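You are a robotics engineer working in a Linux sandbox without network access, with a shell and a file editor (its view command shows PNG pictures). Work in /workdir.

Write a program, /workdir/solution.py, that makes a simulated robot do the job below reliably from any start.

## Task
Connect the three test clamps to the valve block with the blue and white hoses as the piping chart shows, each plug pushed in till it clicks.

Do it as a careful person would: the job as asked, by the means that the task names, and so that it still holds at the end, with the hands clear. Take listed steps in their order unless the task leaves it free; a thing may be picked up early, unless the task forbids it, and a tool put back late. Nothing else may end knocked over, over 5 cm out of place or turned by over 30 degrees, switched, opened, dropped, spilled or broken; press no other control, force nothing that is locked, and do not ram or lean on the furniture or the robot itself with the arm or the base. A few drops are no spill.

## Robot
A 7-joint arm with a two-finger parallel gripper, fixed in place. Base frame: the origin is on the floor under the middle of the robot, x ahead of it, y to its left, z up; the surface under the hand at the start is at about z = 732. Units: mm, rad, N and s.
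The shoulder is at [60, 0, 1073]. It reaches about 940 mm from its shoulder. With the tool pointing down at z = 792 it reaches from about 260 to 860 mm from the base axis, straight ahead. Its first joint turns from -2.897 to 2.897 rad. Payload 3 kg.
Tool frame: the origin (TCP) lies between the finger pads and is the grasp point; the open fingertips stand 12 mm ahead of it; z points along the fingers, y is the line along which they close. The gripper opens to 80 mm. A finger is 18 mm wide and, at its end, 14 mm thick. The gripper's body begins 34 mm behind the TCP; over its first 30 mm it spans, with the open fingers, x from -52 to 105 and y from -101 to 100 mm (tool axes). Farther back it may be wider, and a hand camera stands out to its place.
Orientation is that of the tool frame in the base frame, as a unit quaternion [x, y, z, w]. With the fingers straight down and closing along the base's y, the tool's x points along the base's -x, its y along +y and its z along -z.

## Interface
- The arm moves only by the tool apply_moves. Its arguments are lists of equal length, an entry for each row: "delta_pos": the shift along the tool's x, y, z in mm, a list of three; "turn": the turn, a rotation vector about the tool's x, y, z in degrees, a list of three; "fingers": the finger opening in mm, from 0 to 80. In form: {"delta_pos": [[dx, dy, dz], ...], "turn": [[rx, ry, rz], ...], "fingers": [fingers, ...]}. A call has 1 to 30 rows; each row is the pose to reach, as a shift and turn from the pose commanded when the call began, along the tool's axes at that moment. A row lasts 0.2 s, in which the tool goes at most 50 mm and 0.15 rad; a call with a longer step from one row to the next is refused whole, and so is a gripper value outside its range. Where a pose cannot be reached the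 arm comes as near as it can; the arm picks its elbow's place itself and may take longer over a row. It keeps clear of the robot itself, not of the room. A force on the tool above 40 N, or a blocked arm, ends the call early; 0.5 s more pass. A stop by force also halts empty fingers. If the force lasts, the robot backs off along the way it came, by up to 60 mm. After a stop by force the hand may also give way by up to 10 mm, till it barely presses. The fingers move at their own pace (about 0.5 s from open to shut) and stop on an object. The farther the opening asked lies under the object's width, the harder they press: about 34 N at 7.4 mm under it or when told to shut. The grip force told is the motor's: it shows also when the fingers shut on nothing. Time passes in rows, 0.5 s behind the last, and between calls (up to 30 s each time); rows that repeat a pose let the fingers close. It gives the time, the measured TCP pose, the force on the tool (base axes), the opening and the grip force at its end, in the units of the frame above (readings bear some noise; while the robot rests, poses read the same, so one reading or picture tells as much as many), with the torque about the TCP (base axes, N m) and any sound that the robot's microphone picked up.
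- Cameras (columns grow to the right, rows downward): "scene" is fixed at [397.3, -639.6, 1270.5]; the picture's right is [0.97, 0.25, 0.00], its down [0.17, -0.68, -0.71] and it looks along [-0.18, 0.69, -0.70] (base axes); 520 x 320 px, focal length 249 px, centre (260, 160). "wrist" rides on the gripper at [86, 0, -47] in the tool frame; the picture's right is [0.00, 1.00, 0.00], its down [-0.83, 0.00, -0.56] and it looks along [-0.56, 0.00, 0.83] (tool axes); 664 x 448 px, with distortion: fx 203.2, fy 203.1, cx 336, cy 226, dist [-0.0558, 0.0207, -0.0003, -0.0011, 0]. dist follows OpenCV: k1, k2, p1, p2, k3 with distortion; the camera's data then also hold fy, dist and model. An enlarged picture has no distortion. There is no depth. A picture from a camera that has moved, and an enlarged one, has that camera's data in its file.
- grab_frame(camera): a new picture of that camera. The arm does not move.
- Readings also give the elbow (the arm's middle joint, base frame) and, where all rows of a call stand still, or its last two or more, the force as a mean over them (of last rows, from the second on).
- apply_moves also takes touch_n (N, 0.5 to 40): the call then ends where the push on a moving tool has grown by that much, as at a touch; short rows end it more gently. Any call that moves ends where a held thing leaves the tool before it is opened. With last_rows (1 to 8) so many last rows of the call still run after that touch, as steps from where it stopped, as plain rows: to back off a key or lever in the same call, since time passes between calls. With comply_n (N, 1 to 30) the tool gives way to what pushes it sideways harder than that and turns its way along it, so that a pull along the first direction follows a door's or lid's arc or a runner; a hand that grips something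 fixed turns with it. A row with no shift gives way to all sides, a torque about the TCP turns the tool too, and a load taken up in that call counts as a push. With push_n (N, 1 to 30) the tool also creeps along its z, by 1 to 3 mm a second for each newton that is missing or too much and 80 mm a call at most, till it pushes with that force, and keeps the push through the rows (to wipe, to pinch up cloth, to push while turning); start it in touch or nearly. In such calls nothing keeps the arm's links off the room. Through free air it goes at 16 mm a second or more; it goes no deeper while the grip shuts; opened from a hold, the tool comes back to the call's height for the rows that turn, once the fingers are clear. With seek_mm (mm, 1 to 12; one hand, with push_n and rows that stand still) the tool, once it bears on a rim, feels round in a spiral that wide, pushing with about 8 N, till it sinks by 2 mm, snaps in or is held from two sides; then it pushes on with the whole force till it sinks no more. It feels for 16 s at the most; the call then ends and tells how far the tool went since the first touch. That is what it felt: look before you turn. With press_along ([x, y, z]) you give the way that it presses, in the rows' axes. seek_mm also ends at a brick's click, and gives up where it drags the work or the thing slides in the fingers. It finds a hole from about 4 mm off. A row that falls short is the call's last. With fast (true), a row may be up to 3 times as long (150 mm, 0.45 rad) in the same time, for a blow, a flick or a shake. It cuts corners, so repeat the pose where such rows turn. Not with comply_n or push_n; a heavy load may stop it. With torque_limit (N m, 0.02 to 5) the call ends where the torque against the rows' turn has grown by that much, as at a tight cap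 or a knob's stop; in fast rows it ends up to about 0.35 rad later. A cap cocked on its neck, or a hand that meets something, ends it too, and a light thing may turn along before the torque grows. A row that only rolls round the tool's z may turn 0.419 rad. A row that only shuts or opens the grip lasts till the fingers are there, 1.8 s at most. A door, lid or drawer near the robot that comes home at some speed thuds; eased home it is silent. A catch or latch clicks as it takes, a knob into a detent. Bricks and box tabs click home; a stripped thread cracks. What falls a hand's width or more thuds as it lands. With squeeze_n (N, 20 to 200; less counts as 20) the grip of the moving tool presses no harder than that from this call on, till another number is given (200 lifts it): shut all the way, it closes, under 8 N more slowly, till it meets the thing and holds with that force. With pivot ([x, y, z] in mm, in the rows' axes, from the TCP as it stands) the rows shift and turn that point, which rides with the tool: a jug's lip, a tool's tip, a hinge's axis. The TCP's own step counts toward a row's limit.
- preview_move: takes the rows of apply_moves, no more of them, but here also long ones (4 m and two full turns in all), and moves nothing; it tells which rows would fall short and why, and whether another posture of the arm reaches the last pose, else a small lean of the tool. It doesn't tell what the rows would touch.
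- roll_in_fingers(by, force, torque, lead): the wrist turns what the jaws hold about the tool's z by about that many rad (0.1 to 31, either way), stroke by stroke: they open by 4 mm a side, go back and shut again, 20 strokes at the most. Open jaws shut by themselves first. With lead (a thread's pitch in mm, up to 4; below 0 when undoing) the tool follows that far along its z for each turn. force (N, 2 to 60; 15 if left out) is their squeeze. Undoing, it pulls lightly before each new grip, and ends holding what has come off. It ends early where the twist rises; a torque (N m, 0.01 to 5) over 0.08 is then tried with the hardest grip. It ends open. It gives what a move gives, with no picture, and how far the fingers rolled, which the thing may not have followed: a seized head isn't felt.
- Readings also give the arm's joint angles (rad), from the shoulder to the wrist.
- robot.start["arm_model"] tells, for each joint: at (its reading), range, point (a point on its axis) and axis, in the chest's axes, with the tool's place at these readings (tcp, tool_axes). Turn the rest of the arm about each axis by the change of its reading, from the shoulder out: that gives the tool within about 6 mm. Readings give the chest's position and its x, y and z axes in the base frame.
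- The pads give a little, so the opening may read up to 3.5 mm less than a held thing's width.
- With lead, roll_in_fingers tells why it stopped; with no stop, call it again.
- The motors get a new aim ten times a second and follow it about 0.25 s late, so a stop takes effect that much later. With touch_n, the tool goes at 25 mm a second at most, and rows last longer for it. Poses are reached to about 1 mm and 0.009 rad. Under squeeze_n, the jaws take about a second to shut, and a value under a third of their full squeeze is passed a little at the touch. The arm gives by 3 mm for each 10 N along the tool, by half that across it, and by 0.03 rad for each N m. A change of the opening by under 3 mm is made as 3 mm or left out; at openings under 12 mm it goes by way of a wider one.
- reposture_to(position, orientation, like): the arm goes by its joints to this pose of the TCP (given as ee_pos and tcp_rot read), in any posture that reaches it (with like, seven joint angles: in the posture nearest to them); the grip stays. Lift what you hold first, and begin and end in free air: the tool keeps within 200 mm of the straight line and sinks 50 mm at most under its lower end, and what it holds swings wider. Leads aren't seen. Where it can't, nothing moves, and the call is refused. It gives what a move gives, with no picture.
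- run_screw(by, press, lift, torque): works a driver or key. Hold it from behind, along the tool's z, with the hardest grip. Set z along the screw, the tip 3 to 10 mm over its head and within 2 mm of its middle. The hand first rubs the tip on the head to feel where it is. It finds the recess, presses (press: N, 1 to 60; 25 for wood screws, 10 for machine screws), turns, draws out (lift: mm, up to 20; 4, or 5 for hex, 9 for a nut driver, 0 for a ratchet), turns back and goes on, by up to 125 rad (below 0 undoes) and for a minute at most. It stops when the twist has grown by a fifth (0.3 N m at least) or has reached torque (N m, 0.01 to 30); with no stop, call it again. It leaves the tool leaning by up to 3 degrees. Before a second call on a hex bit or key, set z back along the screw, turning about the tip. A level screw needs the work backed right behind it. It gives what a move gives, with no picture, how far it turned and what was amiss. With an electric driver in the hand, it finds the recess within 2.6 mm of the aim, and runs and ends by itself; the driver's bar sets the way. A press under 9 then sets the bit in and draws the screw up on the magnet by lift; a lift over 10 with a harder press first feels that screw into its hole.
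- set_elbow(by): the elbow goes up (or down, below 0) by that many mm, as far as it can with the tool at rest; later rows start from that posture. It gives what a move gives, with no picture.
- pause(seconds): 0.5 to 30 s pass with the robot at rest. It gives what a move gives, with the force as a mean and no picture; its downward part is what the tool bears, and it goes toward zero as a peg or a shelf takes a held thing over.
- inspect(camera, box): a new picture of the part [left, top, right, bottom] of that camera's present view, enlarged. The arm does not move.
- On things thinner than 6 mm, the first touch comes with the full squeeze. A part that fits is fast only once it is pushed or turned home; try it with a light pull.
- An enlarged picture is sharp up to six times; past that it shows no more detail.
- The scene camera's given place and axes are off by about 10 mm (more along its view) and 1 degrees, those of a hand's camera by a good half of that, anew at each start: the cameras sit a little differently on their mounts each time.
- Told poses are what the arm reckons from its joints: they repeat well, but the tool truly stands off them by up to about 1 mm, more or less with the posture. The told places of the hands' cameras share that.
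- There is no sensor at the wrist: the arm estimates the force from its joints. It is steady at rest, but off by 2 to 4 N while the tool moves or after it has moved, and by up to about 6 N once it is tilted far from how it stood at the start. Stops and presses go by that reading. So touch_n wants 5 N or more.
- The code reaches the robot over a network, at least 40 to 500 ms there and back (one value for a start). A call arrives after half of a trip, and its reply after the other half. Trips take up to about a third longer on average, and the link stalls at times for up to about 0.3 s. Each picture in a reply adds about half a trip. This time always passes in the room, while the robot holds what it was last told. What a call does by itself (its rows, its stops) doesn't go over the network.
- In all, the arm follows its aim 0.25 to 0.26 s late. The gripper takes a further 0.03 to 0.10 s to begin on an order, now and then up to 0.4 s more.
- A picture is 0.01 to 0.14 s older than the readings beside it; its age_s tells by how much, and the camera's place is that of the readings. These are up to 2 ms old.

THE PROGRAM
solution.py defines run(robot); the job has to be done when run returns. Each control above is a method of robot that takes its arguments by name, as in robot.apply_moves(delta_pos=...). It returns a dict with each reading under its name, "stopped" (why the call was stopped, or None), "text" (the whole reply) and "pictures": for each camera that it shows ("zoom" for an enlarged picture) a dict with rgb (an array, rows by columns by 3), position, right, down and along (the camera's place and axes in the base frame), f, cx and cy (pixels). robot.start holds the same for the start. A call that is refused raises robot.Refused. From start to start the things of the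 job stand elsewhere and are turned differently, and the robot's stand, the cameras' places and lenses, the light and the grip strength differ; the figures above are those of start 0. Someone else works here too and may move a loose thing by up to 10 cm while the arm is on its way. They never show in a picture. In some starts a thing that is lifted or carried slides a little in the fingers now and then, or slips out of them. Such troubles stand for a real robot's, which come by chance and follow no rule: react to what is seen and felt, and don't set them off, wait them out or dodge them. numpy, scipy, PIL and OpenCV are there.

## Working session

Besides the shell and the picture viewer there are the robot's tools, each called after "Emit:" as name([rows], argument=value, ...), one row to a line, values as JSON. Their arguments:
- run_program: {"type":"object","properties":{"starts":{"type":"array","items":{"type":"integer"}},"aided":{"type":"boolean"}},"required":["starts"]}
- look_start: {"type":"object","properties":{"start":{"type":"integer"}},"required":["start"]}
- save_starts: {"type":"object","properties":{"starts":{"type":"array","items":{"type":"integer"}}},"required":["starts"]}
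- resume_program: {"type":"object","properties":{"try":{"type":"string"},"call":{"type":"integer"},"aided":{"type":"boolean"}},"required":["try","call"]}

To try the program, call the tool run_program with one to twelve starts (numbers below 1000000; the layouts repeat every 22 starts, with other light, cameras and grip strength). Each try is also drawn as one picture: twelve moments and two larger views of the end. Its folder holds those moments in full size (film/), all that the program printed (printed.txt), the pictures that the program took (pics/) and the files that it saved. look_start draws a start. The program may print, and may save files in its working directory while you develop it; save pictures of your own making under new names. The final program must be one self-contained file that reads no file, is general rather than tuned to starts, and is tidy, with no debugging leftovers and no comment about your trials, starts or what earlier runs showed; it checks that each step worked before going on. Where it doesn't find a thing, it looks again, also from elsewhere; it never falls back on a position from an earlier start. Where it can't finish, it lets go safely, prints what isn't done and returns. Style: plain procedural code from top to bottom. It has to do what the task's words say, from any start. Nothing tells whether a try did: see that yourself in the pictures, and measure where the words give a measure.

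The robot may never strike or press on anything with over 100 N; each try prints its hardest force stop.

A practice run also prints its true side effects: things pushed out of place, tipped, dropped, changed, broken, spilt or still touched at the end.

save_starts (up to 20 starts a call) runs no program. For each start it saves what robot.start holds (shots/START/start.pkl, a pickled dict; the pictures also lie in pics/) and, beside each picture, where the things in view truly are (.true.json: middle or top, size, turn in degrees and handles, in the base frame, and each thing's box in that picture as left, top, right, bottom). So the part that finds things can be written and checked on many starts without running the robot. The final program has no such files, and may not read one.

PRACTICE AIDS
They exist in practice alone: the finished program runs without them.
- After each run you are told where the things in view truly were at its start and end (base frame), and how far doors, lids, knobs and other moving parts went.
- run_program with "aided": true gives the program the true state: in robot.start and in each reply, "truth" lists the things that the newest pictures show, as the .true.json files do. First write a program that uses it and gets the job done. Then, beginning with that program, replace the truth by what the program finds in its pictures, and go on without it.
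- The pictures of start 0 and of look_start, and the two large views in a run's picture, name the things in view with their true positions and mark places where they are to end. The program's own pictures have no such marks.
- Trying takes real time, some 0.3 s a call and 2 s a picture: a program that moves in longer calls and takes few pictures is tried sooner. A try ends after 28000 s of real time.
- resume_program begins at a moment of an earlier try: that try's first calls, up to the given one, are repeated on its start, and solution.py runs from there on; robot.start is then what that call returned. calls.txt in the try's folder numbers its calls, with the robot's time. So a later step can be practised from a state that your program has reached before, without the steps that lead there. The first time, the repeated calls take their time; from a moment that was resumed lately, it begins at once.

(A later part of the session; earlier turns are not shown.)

```bash
cd /workdir; cat src/g_job.py
```

```text
# ---------------------------------------------------------------- looking round

def begin(robot):
    now.robot, now.opening, now.heard, now.popped, now.tip, now.lean = robot, OPEN, "", False, None, 0.0
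    note(robot.start)
    now.pose = pose_of(now.position, now.axes)
    lens = camera_of(robot.start["pictures"]["wrist"])
    lens.told_place, lens.told_axes = (lens.told_place - now.position) @ now.axes, now.axes.T @ lens.told_axes
    world.lens, world.mount, world.maps = lens, np.zeros(6), {}
    world.lines = []         # (valve port, clamp port, colour) as the chart shows them
    world.plugged = set()    # ports whose plug has clicked in
    world.shunned = []       # places of attempts on the present hose, so that the next one is made elsewhere
    world.loose = []         # plugs of hoses that are not yet taken up
    world.laid = {}          # by anchor port: about where the free plug of its hose was laid down
    learn_arm(robot.start)


def view_from(place, yaw, pitch):
    return viewing_pose(placed(world.plate, place), world.plate[3] + yaw, pitch)


def find_plate():
    """Finds the test plate roughly by its labels and then exactly by its ports, seen from several sides."""
    for side in (25.0, 0.0, 50.0, -25.0, 75.0, -50.0):
        go(viewing_pose(440 * heading(side) + 1200 * UP, side + 180, 22), rest=1)
        world.plate = frame_from_labels(take_picture(), TABLE_GUESS, CLAMP_LABEL, CLAMP_PITCH)
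        if world.plate is None:
            continue
        sightings = []
        for stand in (((30, 0, 360), 180, 50), ((-20, -90, 330), 260, 15),
                      ((-120, 0, 330), 180, 8), ((-20, 90, 330), 100, 15)):
            go(view_from(*stand), rest=2)
            view = take_picture(placed(world.plate, corners((-90, 90), (-160, 160), (55,))))
            found = ports_in(view, 22)
            if len(found) > 3:
                sightings.append((view, found))
                misfit = adjust(sightings)
        if len(sightings) > 2 and misfit < 1.0:
            return
    raise Trouble("the test plate was not found")


def read_chart():
    behind_plate = np.r_[corners((120,), (-300, 300), (0,)), corners((400,), (-330, 330), (270,))]
    for stand in (((-20, 0, 380), 180, -25), ((0, 80, 420), 180, -15), ((0, -80, 420), 180, -15)):
        go(view_from(*stand), rest=2)
        view = take_picture(placed(world.plate, behind_plate))
        world.chart = frame_from_labels(view, world.plate[2], on_chart(*CHART_LABEL), CHART_PITCH)
        lines = None if world.chart is None else lines_on_chart(view)
        if lines:
            return lines
    raise Trouble("the chart could not be read")


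def survey(side, attempt):
    """Maps the table on one side of the plate (1 is left) and finds the plugs on it with their hoses."""
    x, y = ((30, 270), (90, 330), (-30, 200))[attempt % 3]
    look_down_from(x, side * y, 480)
    view = take_picture(placed(world.plate, corners((-220, 340), (side * 50, side * 660), (0,))))
    warmth = np.log((view.rgb[..., 0] + 6.0) / (view.rgb[..., 2] + 6.0))
    world.table_warmth = np.median(warmth[(warmth > 0.2) & (warmth < 0.9)])
    maps = world.maps[side] = colour_maps(view, placed(world.plate, (60, side * 350, PLUG_RADIUS)), (820, 820), 1.0)
    plugs = [plug for plug in plugs_in(maps) if room_at(back_from_tip(plug, HEXAGON) + 20 * UP) > 15]
    for plug in plugs:
        plug.line, plug.mate = trace_hose(maps, plug, plugs)
    maps.side, maps.plugs = side, [plug for plug in plugs if len(plug.line) > 12]
    for plug in maps.plugs:
        plug.covered = first_cover(maps, plug)
    for p in maps.plugs: log("  plug", p.colour, seen_from(world.plate, p.tip), "yaw %.0f score %.1f len %d" % (wrap(p.yaw - world.plate[3]), p.score, 5 * len(p.line)), p.mate is not None, p.covered)  #DBG
    return maps


def side_of(place):
    return 1 if seen_from(world.plate, place)[1] > 0 else -1


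# ---------------------------------------------------------------- taking a plug

def clutter(maps, poses, opening, plug=None):
    """For many poses: the share of the fingertips with something under it, plus 1 where the hand meets another plug."""
    poses = np.asarray(poses, float)
    across = np.outer((-1, 1), opening / 2 + np.array([-3, 2, 8, 14])).ravel()
    tips = np.r_[corners((-9, -4, 2, 9), across, (12,)), corners((-9,), across, (4,))]
    hand = poses[:, None, :3] + np.r_[tips, hand_points(opening)] @ axes_of(poses).swapaxes(1, 2)
    others = [back_from_tip(other, np.arange(5.0, COLLAR, 5.0)) for other in maps.plugs if other is not plug]
    gaps = KDTree(np.vstack(others + [np.zeros((1, 3))])).query(hand)[0].min(1)
    return value_at(maps, "thing", hand[:, :len(tips)]).mean(1) + ramp(gaps, 15, 9)


def choose_grip(maps, plugs):
    """The plug that is easiest to take, how askew to take it, and the way to just before it; or None."""
    rated = []
    for plug in plugs:
        for skew in (0, -14, 14, -28, 28):
            pose, opening = grip_pose(plug, skew), OPEN + abs(skew) / 2.5
            room = hand_room([pose, shifted(pose, 25 * UP)], opening).min()
            crowd = clutter(maps, [pose], opening, plug)[0]
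            log("  rate", seen_from(world.plate, plug.tip), skew, "room %.1f clutter %.2f" % (room, crowd), failures_at(plug.tip))  #DBG
            if room > 5 and crowd < 0.5 and failures_at(plug.tip) < 2:
                doubts = (plug.mate is None) + ramp(room, 15, 5) + 3 * ramp(plug.covered, 600, 0) + abs(skew) / 15
                doubts += 2 * failures_at(plug.tip) - 4 * on_plate(plug.line).any()
                rated.append((10 * crowd + doubts - plug.score / 2, plug, skew))
    for _, plug, skew in sorted(rated, key=lambda entry: entry[0])[:6]:
        pose = grip_pose(plug, skew)
        way = best_way([way + [pose] for way in ways_to(before(pose, 55.0))], OPEN)
        if way:
            return plug, skew, way[:-1]
    return None


def look_closely(plug):
    """The plug as a picture from near by shows it, or None if it is not there."""
    middle = back_from_tip(plug, 28.0)
    maps = colour_maps(take_picture(middle + corners((-55, 55), (-55, 55), (0,))), middle, (130, 130), 3.0)
    alike = [p for p in plugs_in(maps) if p.colour == plug.colour and abs(wrap(p.yaw - plug.yaw)) < 40]
    gaps = [np.linalg.norm(back_from_tip(p, 28.0) - middle) for p in alike]
    if min(gaps, default=99) > 25:
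        return None
    found = alike[np.argmin(gaps)]
    log("close", found.tip - plug.tip, found.yaw - plug.yaw, found.score)  #DBG
    return fit_plug(maps, found.tip, found.yaw, ((0.6, 2.0), (0.2, 0.7)))


def take_plug(plug, skew, way):
    """Takes a plug by its barrel. The hand may push its hose and so move it, hence the repeated looks."""
    now.opening = OPEN + abs(skew) / 2.5
    world.shunned.append(plug.tip)
    if not go(*way, rest=1):
        raise Trouble("the hand met something on its way to a plug")
    for _ in range(3):
        seen, plug = plug, look_closely(plug)
        if plug is None or hand_room([grip_pose(plug, skew)], now.opening)[0] < 0:
            raise Trouble("the plug is not where it was seen")
        pose = grip_pose(plug, skew)
        if np.linalg.norm(pose[:3] - grip_pose(seen, skew)[:3]) < 5 and abs(wrap(plug.yaw - seen.yaw)) < 10:
            break
        go(before(pose, 35.0), rest=1)
    go(shifted(pose, 20 * UP))
    go(pose, step=7.0, touch_n=12)
    if now.position[2] > pose[2] + 9:
        raise Trouble("the fingers met something beside the plug")
    slide = (grip_pose(look_closely(plug) or plug, skew)[:3] - now.position) @ heading(plug.yaw)
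    log("slide %.1f" % slide)  #DBG
    if 2 < abs(slide) < 15:
        go(shifted(now.pose, slide * heading(plug.yaw)), step=5.0, rest=1)
    set_fingers(0.0)
    if now.width < 12:
        raise Trouble("the fingers did not close on a plug")
    high = now.position[2] - pose[2]
    now.tip = np.array([GRIP_BACK, 0, -GRIP_ABOVE - high]) @ PLUG_AXES
    log("took high %.1f width %.1f" % (high, now.width))  #DBG
    if not go(shifted(now.pose, 55 * UP), step=20.0):
        raise Trouble("the plug slipped out")
    if high > 4.5 or now.width > 18.5 or not plug_sits_well(False):
        raise Trouble("the plug was taken badly")


def plug_sits_well(upright):
    """Measures where the held plug's tip is and how the plug leans; tells whether it can be plugged in like that."""
    view = take_picture(from_tool(now.tip + corners((-22, 18), (-24, 24), (-22, 18))))
    tip, clearness = tip_in(view, now.tip)
    lean = lean_in(view, tip)
    lean = 0.0 if lean is None else lean + (0 if upright else 6)
    out, aside, nearer = PLUG_AXES @ tip
    log("held %.1f %.1f %.1f (%.1f) lean %.1f clear %.2f width %.1f" % (out, aside, nearer, PLUG_AXES[2] @ now.tip, lean, clearness, now.width))  #DBG
    if clearness < 0.4 or not -7 < out - GRIP_BACK < (9 if upright else 5) or not -18 < lean < (16 if upright else 11):
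        return False
    change = nearer - (0 if upright else 5) - PLUG_AXES[2] @ now.tip
    change -= np.clip(change * (0.45 if upright else 0.6), -2.5, 2.5)    # the camera judges distance only roughly
    now.tip = np.array([out, aside, PLUG_AXES[2] @ now.tip + change]) @ PLUG_AXES
    now.lean = np.sign(lean) * max(abs(lean) - 2, 0)
    return True


def clear_spot(near, anchor):
    """A grip pose near a place, where a plug would lie on bare table with room for the hand, in its hose's reach."""
    maps = world.maps[side_of(near) if anchor is None else world.side]
    maps.taken = np.maximum(maps.thing, ~maps.shown)
    maps.busy = cv2.blur(maps.taken, (70, 70))
    grid = corners(np.arange(-130, 191, 10), maps.side * np.arange(260, 521, 10), (PLUG_RADIUS + GRIP_ABOVE,))
    spots = placed(world.plate, grid)
    out = spots if anchor is None else spots - placed(world.plate, PORTS[anchor])
    poses = np.column_stack([spots, azimuth(out), np.tile((TILT, 0), (len(spots), 1))])
    along, across, _ = corners(np.arange(-20, 46, 5), np.arange(-12, 13, 4), (0,)).T[..., None]
    beds = spots[:, None] + along * heading(poses[:, 3])[:, None] + across * heading(poses[:, 3] + 90)[:, None]
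    costs = 15 * value_at(maps, "taken", beds).mean(1) + 6 * value_at(maps, "busy", spots)
    costs += 8 * clutter(maps, poses, OPEN)
    costs += np.linalg.norm(spots - near, axis=1) / 500 + 3 * ramp(hand_room(poses, OPEN), 30, 5)
    costs += 2 * np.array([failures_at(spot + GRIP_BACK * heading(yaw)) for spot, yaw in zip(spots, poses[:, 3])])
    costs += 3 * ramp(np.linalg.norm(spots[:, :2], axis=1), 760, 880)
    if anchor is None:
        costs += 3 * ramp(room_at(spots - 200 * heading(poses[:, 3])), 70, 0) + 3 * ramp(grid[:, 0], 30, -60)
    else:
        costs += 8 * ramp(np.abs(np.linalg.norm(out[:, :2], axis=1) - 280), 35, 80)
    log("spot", seen_from(world.plate, spots[costs.argmin()]), costs.min())  #DBG
    return poses[costs.argmin()]


def laying_out(pose, yaw):
    """Poses that lower a hanging hose to the table along a yaw, so that it lies open, and end just over a pose."""
    return [np.r_[in_reach(pose[:3] + height * UP - back * heading(yaw)), pose[3:]]
            for back, height in ((170, 360), (150, 220), (0, 20))]


def pinch_pose(place, yaw):
    """The pose that pinches something from above, with the fingers pointing outwards where the arm is stretched."""
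    lean = 25 * ramp(stretch(np.r_[place, yaw, 0, 0]), 750, 800) * np.cos(np.radians(yaw - azimuth(place)))
    return np.r_[place, yaw, max(lean, -15.0), 0]


def move_aside(maps, plugs, anchor, high):
    """Pinches a hose whose plugs cannot be taken as they lie, and sets it down where there is room, if it can."""
    poses, costs, plug_yaws = [], [], []
    skews, backwards = np.array([0, -20, 20, -40, 40] * 2), np.repeat((0, 1), 5)
    for plug in plugs:
        line = np.r_[back_from_tip(plug, np.array([27.0, 32.0, 37.0])), plug.line]
        for k in [1, *range(6, len(line) - 4 if anchor is None else 7, 3)]:
            place, along = over(line[k], 16.0 if k == 1 else 13.0), azimuth(line[k - 1] - line[k + 1])
            pinches = [pinch_pose(place, yaw) for yaw in along + skews + 180 * backwards]
            costs += list(6 * clutter(maps, pinches, WIDE, plug) + (k > 1) + k / 20 + np.abs(skews) / 30
                          + 3 * failures_at(line[k]) + 2 * backwards * (anchor is not None))
            poses, plug_yaws = poses + pinches, plug_yaws + [along] * len(pinches)
    costs += 20 * ramp(hand_room(poses, WIDE), 5, 2) + 20 * ramp(stretch(np.array(poses)), 775, 810)
    spot = clear_spot(placed(world.plate, (40, maps.side * 350, 0)), anchor)
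    for k in np.argsort(costs)[:10]:
        pinch, lift = poses[k], (70 if anchor is None else 35) * UP
        goal = np.r_[spot[:2], pinch[2] + 4, pinch[3] + wrap(spot[3] - plug_yaws[k]), pinch[4:]]
        carry = [shifted(pinch, lift), shifted(goal, lift), shifted(goal, 20 * UP)]
        if high:
            carry = [np.r_[in_reach(over(pinch, 360.0)), pinch[3:]], *laying_out(goal, spot[3])]
        way = best_way([way + [pinch, *carry] for way in ways_to(shifted(pinch, 25 * UP))], WIDE)
        if way:
            break
    else:
        return False
    log("aside", seen_from(world.plate, pinch[:3]), pinch[3] - world.plate[3], pinch[4], costs[k], "to", seen_from(world.plate, goal[:3]), high)  #DBG
    world.shunned.append(pinch[:3])
    now.opening = WIDE
    if not go(*way[:-len(carry) - 1], rest=1):
        raise Trouble("the hand met something on its way to a hose")
    if not go(pinch, step=7.0, touch_n=7) or now.position[2] < world.plate[2] + 13.5:
        go(np.r_[now.pose[:2], now.position[2] + 1.5, now.pose[3:]])
    set_fingers(0.0)
    if now.width < 2:
        raise Trouble("the fingers did not close on a hose")
    if not go(*carry, step=25.0, rest=1, **({} if anchor is None else {"touch_n": 16})):
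        if anchor is None or room_at(over(now.position, 20.0)) < 40:
            raise Trouble("the hose could not be moved aside")
        goal = np.r_[now.pose[:2] + 15 * unit(pinch[:2] - now.pose[:2]), goal[2], now.pose[3:]]
    go(goal, step=7.0, touch_n=7)
    world.laid = {anchor: goal[:3] + GRIP_BACK * heading(spot[3])}
    set_fingers(COLLAR + 10)    # so wide that the plug cannot jam crosswise
    return go(shifted(now.pose, 60 * UP))


def unplug(port):
    """Takes a plug out of its port again, so that its hose can be laid out anew."""
    now.tip, now.lean, now.opening = np.array([GRIP_BACK, 0, -GRIP_ABOVE]) @ PLUG_AXES, 0.0, OPEN
    stubs = [placed(world.plate, PORTS[other] + height * UP)
             for other in world.plugged - {port} for height in (40, 50, 60, 70)]
    stubs, ways, costs = KDTree(stubs + [np.zeros(3)]), [], []
    for yaw, cost in roomy_yaws(port):
        pose = plugging_pose(port, yaw, NOSE)
        swept = pose[:3] + (hand_points(OPEN) - corners((0,), (0,), np.arange(0, 70, 10))[:, None]) @ axes_of(pose).T
        found = [way + [pose] for way in ways_to(shifted(pose, -75 * axes_of(pose)[:, 2]))]
        ways, costs = ways + found, costs + [cost + 15 * ramp(stubs.query(swept)[0].min(), 20, 5)] * len(found)
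< truncated lines 269-313 >
...doubts[0] < min(2, doubts[1] - 0.6) else []


def take_free_end(colour, anchor):
    """Takes the free plug of the hose that hangs from the anchor port; tells whether it could be taken."""
    for attempt in range(4):
        maps = survey(world.side, attempt)
        plugs = free_end(maps, colour, anchor)
        if plugs:
            world.loose, world.laid = [plug for plug in maps.plugs if plug is not plugs[0]], {anchor: plugs[0].tip}
            grip = choose_grip(maps, plugs)
            if grip:
                take_plug(*grip)
                return True
        if not (plugs and attempt < 3 and move_aside(maps, plugs, anchor, False)) and attempt > 0:
            break
    world.loose = [plug for plug in maps.plugs if not plugs or plug is not plugs[0]]
    return False


def take_loose_hose(colour):
    """Takes up a hose by a plug, looked for on the line's own side first and if possible from under no other hose."""
    for attempt in range(4):
        for side in (world.side, -world.side):
            maps = survey(side, attempt)
            plugs = [plug for plug in maps.plugs if plug.colour == colour and (plug.covered > 140 or attempt > 1)]
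            grip = choose_grip(maps, plugs)
            if grip:
                world.loose = [plug for plug in world.maps[world.side].plugs
                               if plug is not grip[0] and plug is not grip[0].mate]
                return take_plug(*grip)
            if plugs and move_aside(maps, plugs, None, attempt > 0):
                break
    raise Trouble("no " + colour + " hose was found that can be taken")


def let_go(anchor):
    """Sets down a plug that is still in the fingers, and lifts the open hand clear."""
    note(now.robot.pause(seconds=0.5))
    if now.tip is not None and now.width > 3:
        if now.pose[4] < 30 or now.pose[2] > world.plate[2] + 90:
            rise(200.0)
            pose = clear_spot(now.position, anchor)
            if anchor is None:
                down = laying_out(pose, pose[3])
                way, care = best_way([way + down[1:] + [pose] for way in ways_to(down[0], 360.0)], now.width), {}
            else:
                ways, windings = tethered_ways(anchor, shifted(pose, 40 * UP))
                way, care = best_way([way + [pose] for way in ways], now.width, windings), {"touch_n": 19}
            if way:
                go(*way[:-1], step=25.0, **care)
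        if now.pose[4] > 30 and room_at(over(now.position, 20.0)) > 20:
            go(np.r_[over(now.pose, PLUG_RADIUS + GRIP_ABOVE + 2), now.pose[3:]], step=7.0, touch_n=8)
        world.laid = {anchor: from_tool(now.tip)}
    now.tip = None
    open_fingers()
    rise(90.0 if room_at(over(now.position, 30.0)) > 60 else 265.0, shifted(now.pose, -25 * now.axes[:, 2]))


# ---------------------------------------------------------------- carrying and plugging in

def best_trail(port, yaw):
    """The heading along which to trail a hose from a port, and a cost for how badly its free plug would then lie.

    The hose leaves the hand on the side away from the camera, and only then bends towards the heading."""
    place = over(placed(world.plate, PORTS[port]), PLUG_RADIUS)
    side, start = side_of(place), place - 70 * heading(yaw)
    angles = world.plate[3] + side * np.arange(55.0, 121.0, 5.0)
    others = np.vstack([np.r_[plug.line, [plug.tip]] for plug in world.loose] + [np.zeros((1, 3))])
    costs = []
    for angle in angles:
        spare = max(0, (place - start) @ heading(angle))
        plugs = [SimpleNamespace(tip=start + (reach + spare) * heading(angle), yaw=angle + side * bend)
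                 for reach in (205, 245) for bend in (0, 30)]
        gaps = [np.linalg.norm(others - back_from_tip(plug, GRIP_BACK), axis=1).min() for plug in plugs]
        rooms = hand_room([grip_pose(plug) for plug in plugs], OPEN)
        x, y, _ = seen_from(world.plate, plugs[-1].tip)
        near_edge = ramp(x, -100, -180) + 2 * ramp(abs(y), 340, 200)
        crowded = np.mean(ramp(np.array(gaps), 55, 15) + 3 * ramp(rooms, 25, 0))
        costs.append(crowded + near_edge + abs(angle - angles.mean()) / 150
                     + ramp(abs(wrap(yaw + 180 - angle)), 60, 150) * 2 + failures_at(place + 280 * heading(angle)))
    return angles[np.argmin(costs)], 3 * min(costs)


def carry_first(ports):
    """Lifts a hose by the held plug, lays its other end on the table and brings the plug over one of some ports.

    Gives that port, and a pose on the way to it in which no other hose hides the plug."""
    ways, costs, goals = [], [], []
    for port in ports:
        for yaw, cost in roomy_yaws(port):
            trail, trail_cost = best_trail(port, yaw)
            goal = plugging_pose(port, yaw, NOSE)
            # A hose that has to bend round the hand is drawn in less when the hand comes in low.
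            low = np.interp(abs(wrap(yaw + 180 - trail)), (50, 80), (200, PORTS[port][2] + 56))
            laying = [np.r_[in_reach(over(goal[:3] + out * heading(trail), height)), goal[3:]]
                      for out, height in ((290, 420), (290, 320), (140, low + 45), (0, low))]
            places = [in_reach(over(now.pose, 420.0))]
            if side_of(now.position) != side_of(laying[0][:3]):
                places += [in_reach(placed(world.plate, (-30, y * side_of(now.position), 600))) for y in (180, 0, -260)]
            found = [way + laying[1:] + [goal] for way in swings(now.pose, *places, end=laying[0])]
            ways += found
            costs += [cost + trail_cost] * len(found)
            goals += [(port, trail)] * len(found)
    way = best_way(ways, now.width, np.array(costs))
    if not way:
        raise Trouble("there is no way to port " + ports[0])
    port, trail = goals[[other is way for other in ways].index(True)]
    place = placed(world.plate, PORTS[port])
    world.laid = {port: place - 70 * heading(way[-1][3]) + 210 * heading(trail)}
    world.trail = place + 280 * heading(trail)
    log("first", way[-1][3] - world.plate[3], "trail", trail - world.plate[3], port)  #DBG
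    if not (go(*way[:-4], step=35.0, rest=2) and go(*way[-4:-1], step=25.0)):
        raise Trouble("the plug was held up or lost on its way")
    return port, way[-3]


def carry_second(port, anchor):
    """Brings the held plug high over a port while its hose hangs from the anchor port. Gives what carry_first gives."""
    ways, costs = [], []
    for yaw, cost in roomy_yaws(port):
        goal = plugging_pose(port, yaw, NOSE)
        found, windings = tethered_ways(anchor, np.r_[over(goal, 235.0), goal[3:]])
        ways, costs = ways + [way + [goal] for way in found], np.r_[costs, cost + windings]
    way = best_way(ways, now.width, costs)
    if not way:
        raise Trouble("there is no way to port " + port)
    log("second", way[-1][3] - world.plate[3], "extra %.1f" % costs[[w is way for w in ways].index(True)])  #DBG
    if not go(*way[:-1], step=30.0, touch_n=19):
        raise Trouble("the plug was held up or lost on its way")
    return port, shifted(way[-2], 55 * UP)


def depth_in(port):
    return (placed(world.plate, PORTS[port]) - from_tool(now.tip))[2]


def feel_for_hole(reach):
    note(now.robot.apply_moves(delta_pos=[[0, 0, 0]] * 2, turn=[[0, 0, 0]] * 2, fingers=[0.0] * 2,
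                               push_n=12, press_along=(-UP @ now.axes).tolist(), seek_mm=reach))
    reply = now.reply  #DBG
    log("seek", reply["clock"], now.position - now.pose[:3], now.force, reply["text"].replace("\n", " | ").split("z of")[-1][:330])  #DBG
    now.pose = pose_of(now.position, now.axes)


def tilt_to_spare(port, yaw):
    """By how many degrees the hand may sink backwards while the plug goes in."""
    tilts = np.arange(0, 12.5, 0.5)
    room = hand_room([plugging_pose(port, yaw, NOSE + 2, now.lean - tilt) for tilt in tilts], 15.0)
    return 0.5 * np.count_nonzero(np.minimum.accumulate(room)[1:] > 1)


def way_down(port, yaw, back):
    """Poses that lower the held plug behind a port and then bring it forward, under hoses that arch over it."""
    hover = plugging_pose(port, yaw, -6.0)
    for above in (8, 20, 35, 50, 70):
        low = shifted(hover, back * heading(yaw) + above * UP)
        way = [np.r_[low[:2], max(now.pose[2], low[2]), low[3:]], low, hover]
        if hand_room(steps_along(way, 10.0), 15.0).min() > 1:
            break
    return way


def wipe(port, yaw, across):
    """Draws the held plug's tip to and fro just over a port, which pushes off a hose that has sunk onto it."""
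    middle = plugging_pose(port, yaw, -2.5)
    outward = np.sign(PORTS[port][0]) * heading(world.plate[3] + across)
    ends = [shifted(middle, reach * outward) for reach in (20, -22)]
    go(middle, step=4.0, touch_n=7)
    for end in ends:
        if hand_room([end], 15.0)[0] > 1:
            go(end, step=6.0, touch_n=7)
    return go(plugging_pose(port, yaw, -6.0), step=10.0, rest=2)


def push_home(port, yaw, free):
    """Pushes the plug on till it clicks, rocking it and easing it sideways to where nothing binds it."""
    offset, aim = (now.position - plugging_pose(port, yaw, 0.0)[:3]) * (1, 1, 0), 15.5
    lowest = now.lean - tilt_to_spare(port, yaw)
    for rock in (0, 0, 4, 4, 7):
        for angle in (0, rock, max(-rock, lowest), 0) if rock else (0,):
            if not go(shifted(plugging_pose(port, yaw, aim, angle), offset), step=4.0, turn=2.0, rest=2 * (angle == 0)):
                return
            if clicked():
                log("depth %.1f" % depth_in(port), (now.force - free).round(), "at rock", angle, now.heard)  #DBG
                go(shifted(plugging_pose(port, yaw, depth_in(port) + 5.0, angle), offset))
                return
        push = now.force - free
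        log("depth %.1f" % depth_in(port), push.round(), "rock", rock, "torque", np.array(now.reply["ft_torque"]) @ heading(yaw + 90))  #DBG
        if depth_in(port) > 13.5:
            return
        offset[:2] += np.clip(push[:2] / 3.5, -2, 2)
        aim += np.clip((25 - push[2]) / 2.5, -1.5, 3.0)


def clicked():
    return "snap" in now.heard or "click" in now.heard


def plug_in(port, aloft):
    """Finds the port's hole with the held plug, pushes the plug in till it clicks and lets go of it."""
    yaw = now.pose[3]
    world.shunned.append(approach_mark(port, yaw))
    for back, reach, across in ((0.0, 3.5, None), (55.0, 5.0, 0), (85.0, 6.0, 90)):
        if not plug_sits_well(True):
            pose = now.pose
            if not (go(aloft, step=10.0, touch_n=15) and plug_sits_well(True) and go(pose, step=25.0)):
                raise Trouble("the plug does not sit well in the fingers")
        if now.lean > tilt_to_spare(port, yaw) + 3:
            raise Trouble("the plug has shifted in the fingers")
        now.lean, now.heard = min(now.lean, tilt_to_spare(port, yaw)), ""
        if not (go(*way_down(port, yaw, back), step=20.0, rest=2) and (across is None or wipe(port, yaw, across))):
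            raise Trouble("the plug was held up or lost over port " + port)
        free = now.force
        go(plugging_pose(port, yaw, 8.0), step=4.0, touch_n=7)
        if depth_in(port) < -1.5:    # other hoses bear up the hand
            free = now.force
            go(plugging_pose(port, yaw, 8.0), step=4.0, touch_n=8)
        log("depth %.1f" % depth_in(port))  #DBG
        if -5.0 < depth_in(port) < 2.5:
            feel_for_hole(reach)
            log("depth %.1f" % depth_in(port), "moved", (now.position - plugging_pose(port, yaw, 7.0)[:3]) @ np.c_[heading(yaw), heading(yaw + 90)])  #DBG
        if 2.5 <= depth_in(port) < 12.0:
            push_home(port, yaw, free)
        go(np.r_[now.position, now.pose[3:]])
        if clicked():
            break
        if now.width < 8:
            raise Trouble("the plug slipped out over port " + port)
        rise(150.0)
    else:
        raise Trouble("the plug did not click into port " + port)
    world.plugged.add(port)
    now.tip = None
    open_fingers()
    rise(265.0, shifted(now.pose, -75 * now.axes[:, 2]))


# ---------------------------------------------------------------- the job

def fit_next_plug(valve, clamp, colour):
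    """Fits one plug of a line's hose: an outer one first, as its hose then reaches out to bare table."""
    outer, inner = sorted((valve, clamp), key=lambda port: -abs(PORTS[port][1]))
    anchor = next((port for port in (outer, inner) if port in world.plugged), None)
    world.side = int(np.sign(PORTS[outer][1]))
    log("=====", outer, inner, colour, anchor)  #DBG
    try:
        if anchor is None:
            take_loose_hose(colour)
        elif not take_free_end(colour, anchor):
            world.shunned.append(world.trail)
            unplug(anchor)
            anchor = None
        if anchor is None:
            plug_in(*carry_first([outer, inner] if PORTS[inner][1] / PORTS[outer][1] > 0.5 else [outer]))
        else:
            plug_in(*carry_second(inner if anchor == outer else outer, anchor))
            world.shunned = []
    except (Trouble, now.robot.Refused) as trouble:
        print(f"{valve} to {clamp}: {trouble}; trying again")
        log("TROUBLE", trouble)  #DBG
        let_go(anchor if anchor in world.plugged else None)


def check_ports():
    """Looks at the ports from above and strikes off those whose plug has come out."""
    now.popped = False
    for x, y in ((0, 90), (-40, 0), (0, -90)):
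        look_down_from(x, y, 400)
        view = take_picture(placed(world.plate, corners((-100, 100), (-170, 170), (55,))))
        for port in [port for port in world.plugged if shows_hole(view, port)]:
            world.plugged.remove(port)
            world.laid = {}
    log("check", sorted(set(PORTS) - world.plugged))  #DBG


def lines_left():
    """The lines that are not connected, those that are half done first."""
    lines = [line for line in world.lines if not set(line[:2]) <= world.plugged]
    return sorted(lines, key=lambda line: world.plugged.isdisjoint(line[:2]))


def run(robot):
    begin(robot)
    try:
        find_plate()
        world.lines = read_chart()
    except (Trouble, robot.Refused) as trouble:
        print("No hose is connected:", trouble)
        return
    for _ in range(48):
        try:
            if lines_left():
                fit_next_plug(*lines_left()[0])
            if now.popped or not lines_left():
                check_ports()
            if not lines_left():
                print("All six hoses are connected.")
                return
        except (Trouble, robot.Refused) as trouble:
            print(trouble)
            log("TROUBLE2", trouble)  #DBG
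            now.tip = None
            open_fingers()
    go(np.r_[over(now.pose, 300.0), now.pose[3:]], step=10.0, touch_n=15)
    left = ", ".join(f"{valve} to {clamp}" for valve, clamp, _ in lines_left())
    print("Not connected: " + left if left else "All plugs clicked in, but the last look at the ports is missing.")
```

```bash
cd /workdir; sed -n 262,318p src/g_job.py; cat src/a_base.py src/b_cam.py
```

```text
             for other in world.plugged - {port} for height in (40, 50, 60, 70)]
    stubs, ways, costs = KDTree(stubs + [np.zeros(3)]), [], []
    for yaw, cost in roomy_yaws(port):
        pose = plugging_pose(port, yaw, NOSE)
        swept = pose[:3] + (hand_points(OPEN) - corners((0,), (0,), np.arange(0, 70, 10))[:, None]) @ axes_of(pose).T
        found = [way + [pose] for way in ways_to(shifted(pose, -75 * axes_of(pose)[:, 2]))]
        ways, costs = ways + found, costs + [cost + 15 * ramp(stubs.query(swept)[0].min(), 20, 5)] * len(found)
    way = best_way(ways, OPEN, np.array(costs))
    tip, now.tip = now.tip, None
    if not way:
        raise Trouble("there is no way to the plug in port " + port)
    log("unplug", port, way[-1][3] - world.plate[3])  #DBG
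    world.shunned.append(approach_mark(port, way[-1][3]))
    reached = go(*way[:-1], rest=1) and any(go(way[-1], step=10.0, touch_n=14) for _ in range(2))
    if not (reached and set_fingers(0.0) and 12 < now.width < 18.5):
        raise Trouble("the plug in port " + port + " could not be gripped")
    take_picture()  #DBG
    now.heard = ""
    go(shifted(now.pose, 30 * UP), step=3.0)
    if "pop" not in now.heard:
        now.popped = True
        raise Trouble("the plug did not come out of port " + port)
    now.tip, now.popped = tip, False
    world.plugged.discard(port)
    if not go(np.r_[in_reach(over(now.pose, 400.0)), now.pose[3:]], step=10.0, touch_n=15):
        raise Trouble("the hose from port " + port + " could not be lifted out")
    if not plug_sits_well(True):
        raise Trouble("the plug does not sit well in the fingers")


def paired(plug):
    return plug.mate is not None and plug.mate.mate is plug


def free_end(maps, colour, anchor):
    """The free plug of the hose that hangs from the anchor port, in a list, or nothing where that is in doubt."""
    def doubt(plug):
        lay_there = any(np.linalg.norm(plug.tip - old.tip) < 25 and abs(wrap(plug.yaw - old.yaw)) < 35
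                        for old in world.loose)
        return 2 * lay_there + 1.5 * paired(plug) + min(np.linalg.norm((plug.tip - world.laid[anchor])[:2]) / 100, 1.2)

    port = placed(world.plate, PORTS[anchor])
    plugs = [plug for plug in maps.plugs
             if plug.colour == colour and np.linalg.norm(plug.tip - port) < HOSE_LENGTH + COLLAR]
    if anchor not in world.laid:    # the plug has come out of its port and fallen where it may
        hanging = [line for line in lines_left() if line[2] == colour and not world.plugged.isdisjoint(line[:2])]
        plugs = [plug for plug in plugs if not paired(plug)]
        return plugs if len(plugs) == len(hanging) == 1 and on_plate(plugs[0].line).any() else []
    plugs.sort(key=doubt)
    doubts = [doubt(plug) for plug in plugs] + [9, 9]
    log("doubts", np.array(doubts[:-2]))  #DBG
    return plugs[:1] if doubts[0] < min(2, doubts[1] - 0.6) else []


def take_free_end(colour, anchor):
    """Takes the free plug of the hose that hangs from the anchor port; tells whether it could be taken."""
    for attempt in range(4):
"""Connects three test clamps to a valve block with six hoses, as the piping chart shows.

Lengths are in mm. A pose is [x, y, z, yaw, pitch, roll] with angles in degrees: with pitch and roll zero the
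fingers point down and the hand camera stands out towards the yaw; a positive pitch swings the fingers that way too.
"""
from itertools import combinations
from types import SimpleNamespace

import cv2
import numpy as np
from scipy import ndimage
from scipy.optimize import least_squares, linear_sum_assignment
from scipy.spatial import KDTree
from scipy.spatial.transform import Rotation

UP = np.array([0.0, 0.0, 1.0])
TABLE_GUESS = 725.0

# The test plate in its own frame: x from the clamps to the valve block, y to the left, z above the table.
VALVE_PORTS = {name: np.array([67.0, y, 53.0]) for name, y in
               zip(("1A", "1B", "2A", "2B", "3A", "3B"), (124, 76, 24, -24, -76, -124))}
CLAMP_PORTS = {name: np.array([-67.0, y, 64.0]) for name, y in
               zip(("X OUT", "X IN", "Y OUT", "Y IN", "Z OUT", "Z IN"), (142, 94, 24, -24, -94, -142))}
PORTS = {**VALVE_PORTS, **CLAMP_PORTS}
CLAMP_LABEL, CLAMP_PITCH, HOLE_RADIUS = (-110.0, 0.0, 51.0), 118.0, 3.7

# The chart is an A3 sheet that leans back. Places on it are (up the sheet, to the left of its middle).
CHART_SIZE, CHART_SLOPE = (300.0, 420.0), np.radians(60)
CHART_LABEL, CHART_PITCH = (32.3, 59.4), 97.2
CHART_VALVE_Y, CHART_CLAMP_Y = (162, 122.5, 79.6, 40, -3.2, -42.7), (176.3, 137, 79.4, 40, -18, -57.3)
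CHART_LINE = (209.6, 185.0, 113.0, 89.0)    # a line's dot at the valve, its two bends and its dot at the clamp

# A plug, measured back from its tip: the brass nose, the hexagon, the round barrel and the collar end here.
NOSE, HEXAGON, BARREL, COLLAR = 13.0, 25.0, 40.0, 45.0
PLUG_RADIUS, HOSE_LENGTH, NOSE_SHOWN = 8.0, 365.0, 14.2

# A lying plug is taken by its barrel with the hand pitched by TILT, so that a quarter turn sets it upright.
GRIP_BACK, GRIP_ABOVE, TILT = 38.5, 8.3, 47.0
OPEN, WIDE = 29.0, 39.0
# In the tool's axes: the way a held plug points, its side, and the way from it to the hand camera.
PLUG_AXES = Rotation.from_euler("y", -TILT, degrees=True).as_matrix().T * [[1], [1], [-1]]

now = SimpleNamespace()      # the robot, its newest readings and what it was last told
world = SimpleNamespace()    # what has been found out about the scene


class Trouble(Exception):
    """A step did not work out."""


# ---------------------------------------------------------------- geometry

def unit(v):
    v = np.asarray(v, float)
    return v / np.maximum(np.linalg.norm(v, axis=-1, keepdims=True), 1e-9)


def heading(degrees):
    a = np.radians(degrees)
    return np.stack([np.cos(a), np.sin(a), np.zeros_like(a)], -1)


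def azimuth(v):
    return np.degrees(np.arctan2(v[..., 1], v[..., 0]))


def wrap(degrees):
    return (degrees + 180.0) % 360.0 - 180.0


def axes_of(poses):
    angles = np.asarray(poses, float)[..., [3, 5, 4]] + [0, 180, 0]
    turns = Rotation.from_euler("ZXY", angles.reshape(-1, 3), degrees=True)
    return turns.as_matrix().reshape(angles.shape + (3,))


def pose_of(position, axes):
    yaw, roll, pitch = Rotation.from_matrix(axes @ np.diag([1.0, -1.0, -1.0])).as_euler("ZXY", degrees=True)
    return np.r_[position, yaw, -pitch, roll]


def placed(frame, points):
    """Points of a frame (x, y, z, yaw) that stands on the table, in the base frame."""
    return np.asarray(points, float) @ Rotation.from_euler("z", frame[3], degrees=True).as_matrix().T + frame[:3]


def seen_from(frame, points):
    return (np.asarray(points, float) - frame[:3]) @ Rotation.from_euler("z", frame[3], degrees=True).as_matrix()


# ---------------------------------------------------------------- talking to the robot

def hear(reply):
    sounds = str(reply.get("heard") or "")
    if sounds: log("heard", sounds)  #DBG
    now.heard += sounds
    now.popped |= "pop" in sounds


def note(reply):
    now.reply = reply
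    now.position = np.array(reply["ee_pos"], float)
    now.axes = Rotation.from_quat(reply["tcp_rot"]).as_matrix()
    now.joints = np.array(reply["joint angles"], float)
    now.force = np.array(reply.get("mean force", reply["force"]), float)
    now.width = reply["gripper_width"]
    hear(reply)
    if reply["stopped"]:
        now.pose = pose_of(now.position, now.axes)
    return reply


def steps_along(way, step=40.0, turn=8.0):
    """Rows from the first pose of a way through the others, each yaw reached the short way round."""
    rows = []
    for a, b in zip(way, way[1:]):
        change = np.asarray(b, float) - a
        change[3] = wrap(change[3])
        count = int(np.ceil(max(np.linalg.norm(change[:3]) / step, np.linalg.norm(change[3:]) / turn, 1)))
        rows += [a + change * k / count for k in range(1, count + 1)]
    return np.array(rows)


def send(rows, **options):
    """Runs rows of poses; tells whether they ran to their end."""
    rows = np.asarray(rows, float)
    for first in range(0, len(rows), 30):
        part = rows[first:first + 30]
        origin, axes = now.pose[:3], axes_of(now.pose)
        now.pose = part[-1].copy()
        reply = note(now.robot.apply_moves(
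            delta_pos=((part[:, :3] - origin) @ axes).tolist(),
            turn=Rotation.from_matrix(axes.T @ axes_of(part)).as_rotvec(degrees=True).tolist(),
            fingers=[now.opening] * len(part), **options))
        log("send", len(part), "t", reply["clock"], "to", part[-1], "err", now.position - part[-1, :3], "F", now.force, "w", now.width, "q", now.joints, reply["stopped"] or "", reply.get("heard", ""))  #DBG
        if reply["stopped"]:
            return False
    return True


def go(*way, step=40.0, turn=8.0, rest=0, **options):
    rows = steps_along([now.pose, *way], step, turn)
    return send(np.r_[rows, np.repeat(rows[-1:], rest, 0)], **options)


def shifted(pose, by):
    return np.r_[pose[:3] + by, pose[3:]]


def set_fingers(opening):
    now.opening = opening
    return send([now.pose] * 3)


def open_fingers():
    return set_fingers(now.opening or max(OPEN, now.width + 10))


# ---------------------------------------------------------------- pictures

def camera_of(picture):
    return SimpleNamespace(
        rgb=picture["rgb"], told_place=np.array(picture["position"], float),
        told_axes=np.column_stack([picture["right"], picture["down"], picture["along"]]),
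        focal=np.array([picture["f"], picture.get("fy", picture["f"])]),
        centre=np.array([picture["cx"], picture["cy"]]), dist=picture.get("dist"))


def true_pose(view, mount=None):
    """Place and axes of the hand camera, allowing for how it sits on its mount."""
    mount = world.mount if mount is None else mount
    return view.told_place + view.told_axes @ mount[:3], view.told_axes @ Rotation.from_rotvec(mount[3:]).as_matrix()


def project(view, points, mount=None):
    place, axes = true_pose(view, mount)
    local = (np.asarray(points, float) - place) @ axes
    xy = local[..., :2] / np.maximum(local[..., 2:], 1.0)
    if view.dist is not None:
        r2 = np.minimum((xy ** 2).sum(-1, keepdims=True), 4.0)
        xy = xy * (1 + view.dist[0] * r2 + view.dist[1] * r2 ** 2)
    return view.centre + view.focal * xy


def top_view(view, origin, yaw, size, scale):
    """The picture laid flat on a level plane: rows run along the yaw, columns to its left. Also each pixel's place."""
    along, across = ((np.arange(int(s * scale)) - (int(s * scale) - 1) / 2) / scale for s in size)
    places = origin + along[:, None, None] * heading(yaw) + across[None, :, None] * heading(yaw + 90.0)
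    return sample(view, places), places


def sample(view, places):
    pixels = (project(view, places) - 0.5).astype(np.float32)
    return cv2.remap(view.rgb, pixels[..., 0], pixels[..., 1], cv2.INTER_LINEAR).astype(np.float32)


def hand_camera(position, axes):
    return SimpleNamespace(**{**vars(world.lens), "told_place": position + axes @ world.lens.told_place,
                              "told_axes": axes @ world.lens.told_axes})


def hand_picture(reply, name):
    hear(reply)
    return keep(camera_of(reply["pictures"][name]))  #DBG
    return camera_of(reply["pictures"][name])


def take_picture(points=None):
    """A picture of the hand camera: the whole view, or enlarged to take in the given points."""
    if points is None:
        return hand_picture(now.robot.grab_frame(camera="wrist"), "wrist")
    pixels = project(hand_camera(now.position, now.axes), points)
    limit = np.array(world.lens.rgb.shape[1::-1])
    low, high = np.clip(pixels.min(0), 0, limit - 20), np.clip(pixels.max(0), 20, limit)
    box = [int(v) for v in (*low, *np.maximum(high, low + 20))]
    return hand_picture(now.robot.inspect(camera="wrist", box=box), "zoom")


def viewing_pose(place, yaw, pitch):
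    """The pose that puts the hand camera at a place; at a pitch of 34 it looks straight down."""
    pose = np.array([0, 0, 0, yaw, pitch, 0.0])
    pose[:3] = place - axes_of(pose) @ world.lens.told_place
    return pose


def corners(x, y, z):
    return np.array([[a, b, c] for a in x for b in y for c in z], float)


def blobs(mask, places, scale):
    """Centre, area and places of each patch of a mask."""
    labels = ndimage.label(mask)[0]
    found = []
    for k, box in enumerate(ndimage.find_objects(labels), 1):
        points = places[box][labels[box] == k]
        found.append((points.mean(0), len(points) / scale ** 2, points))
    return found
```

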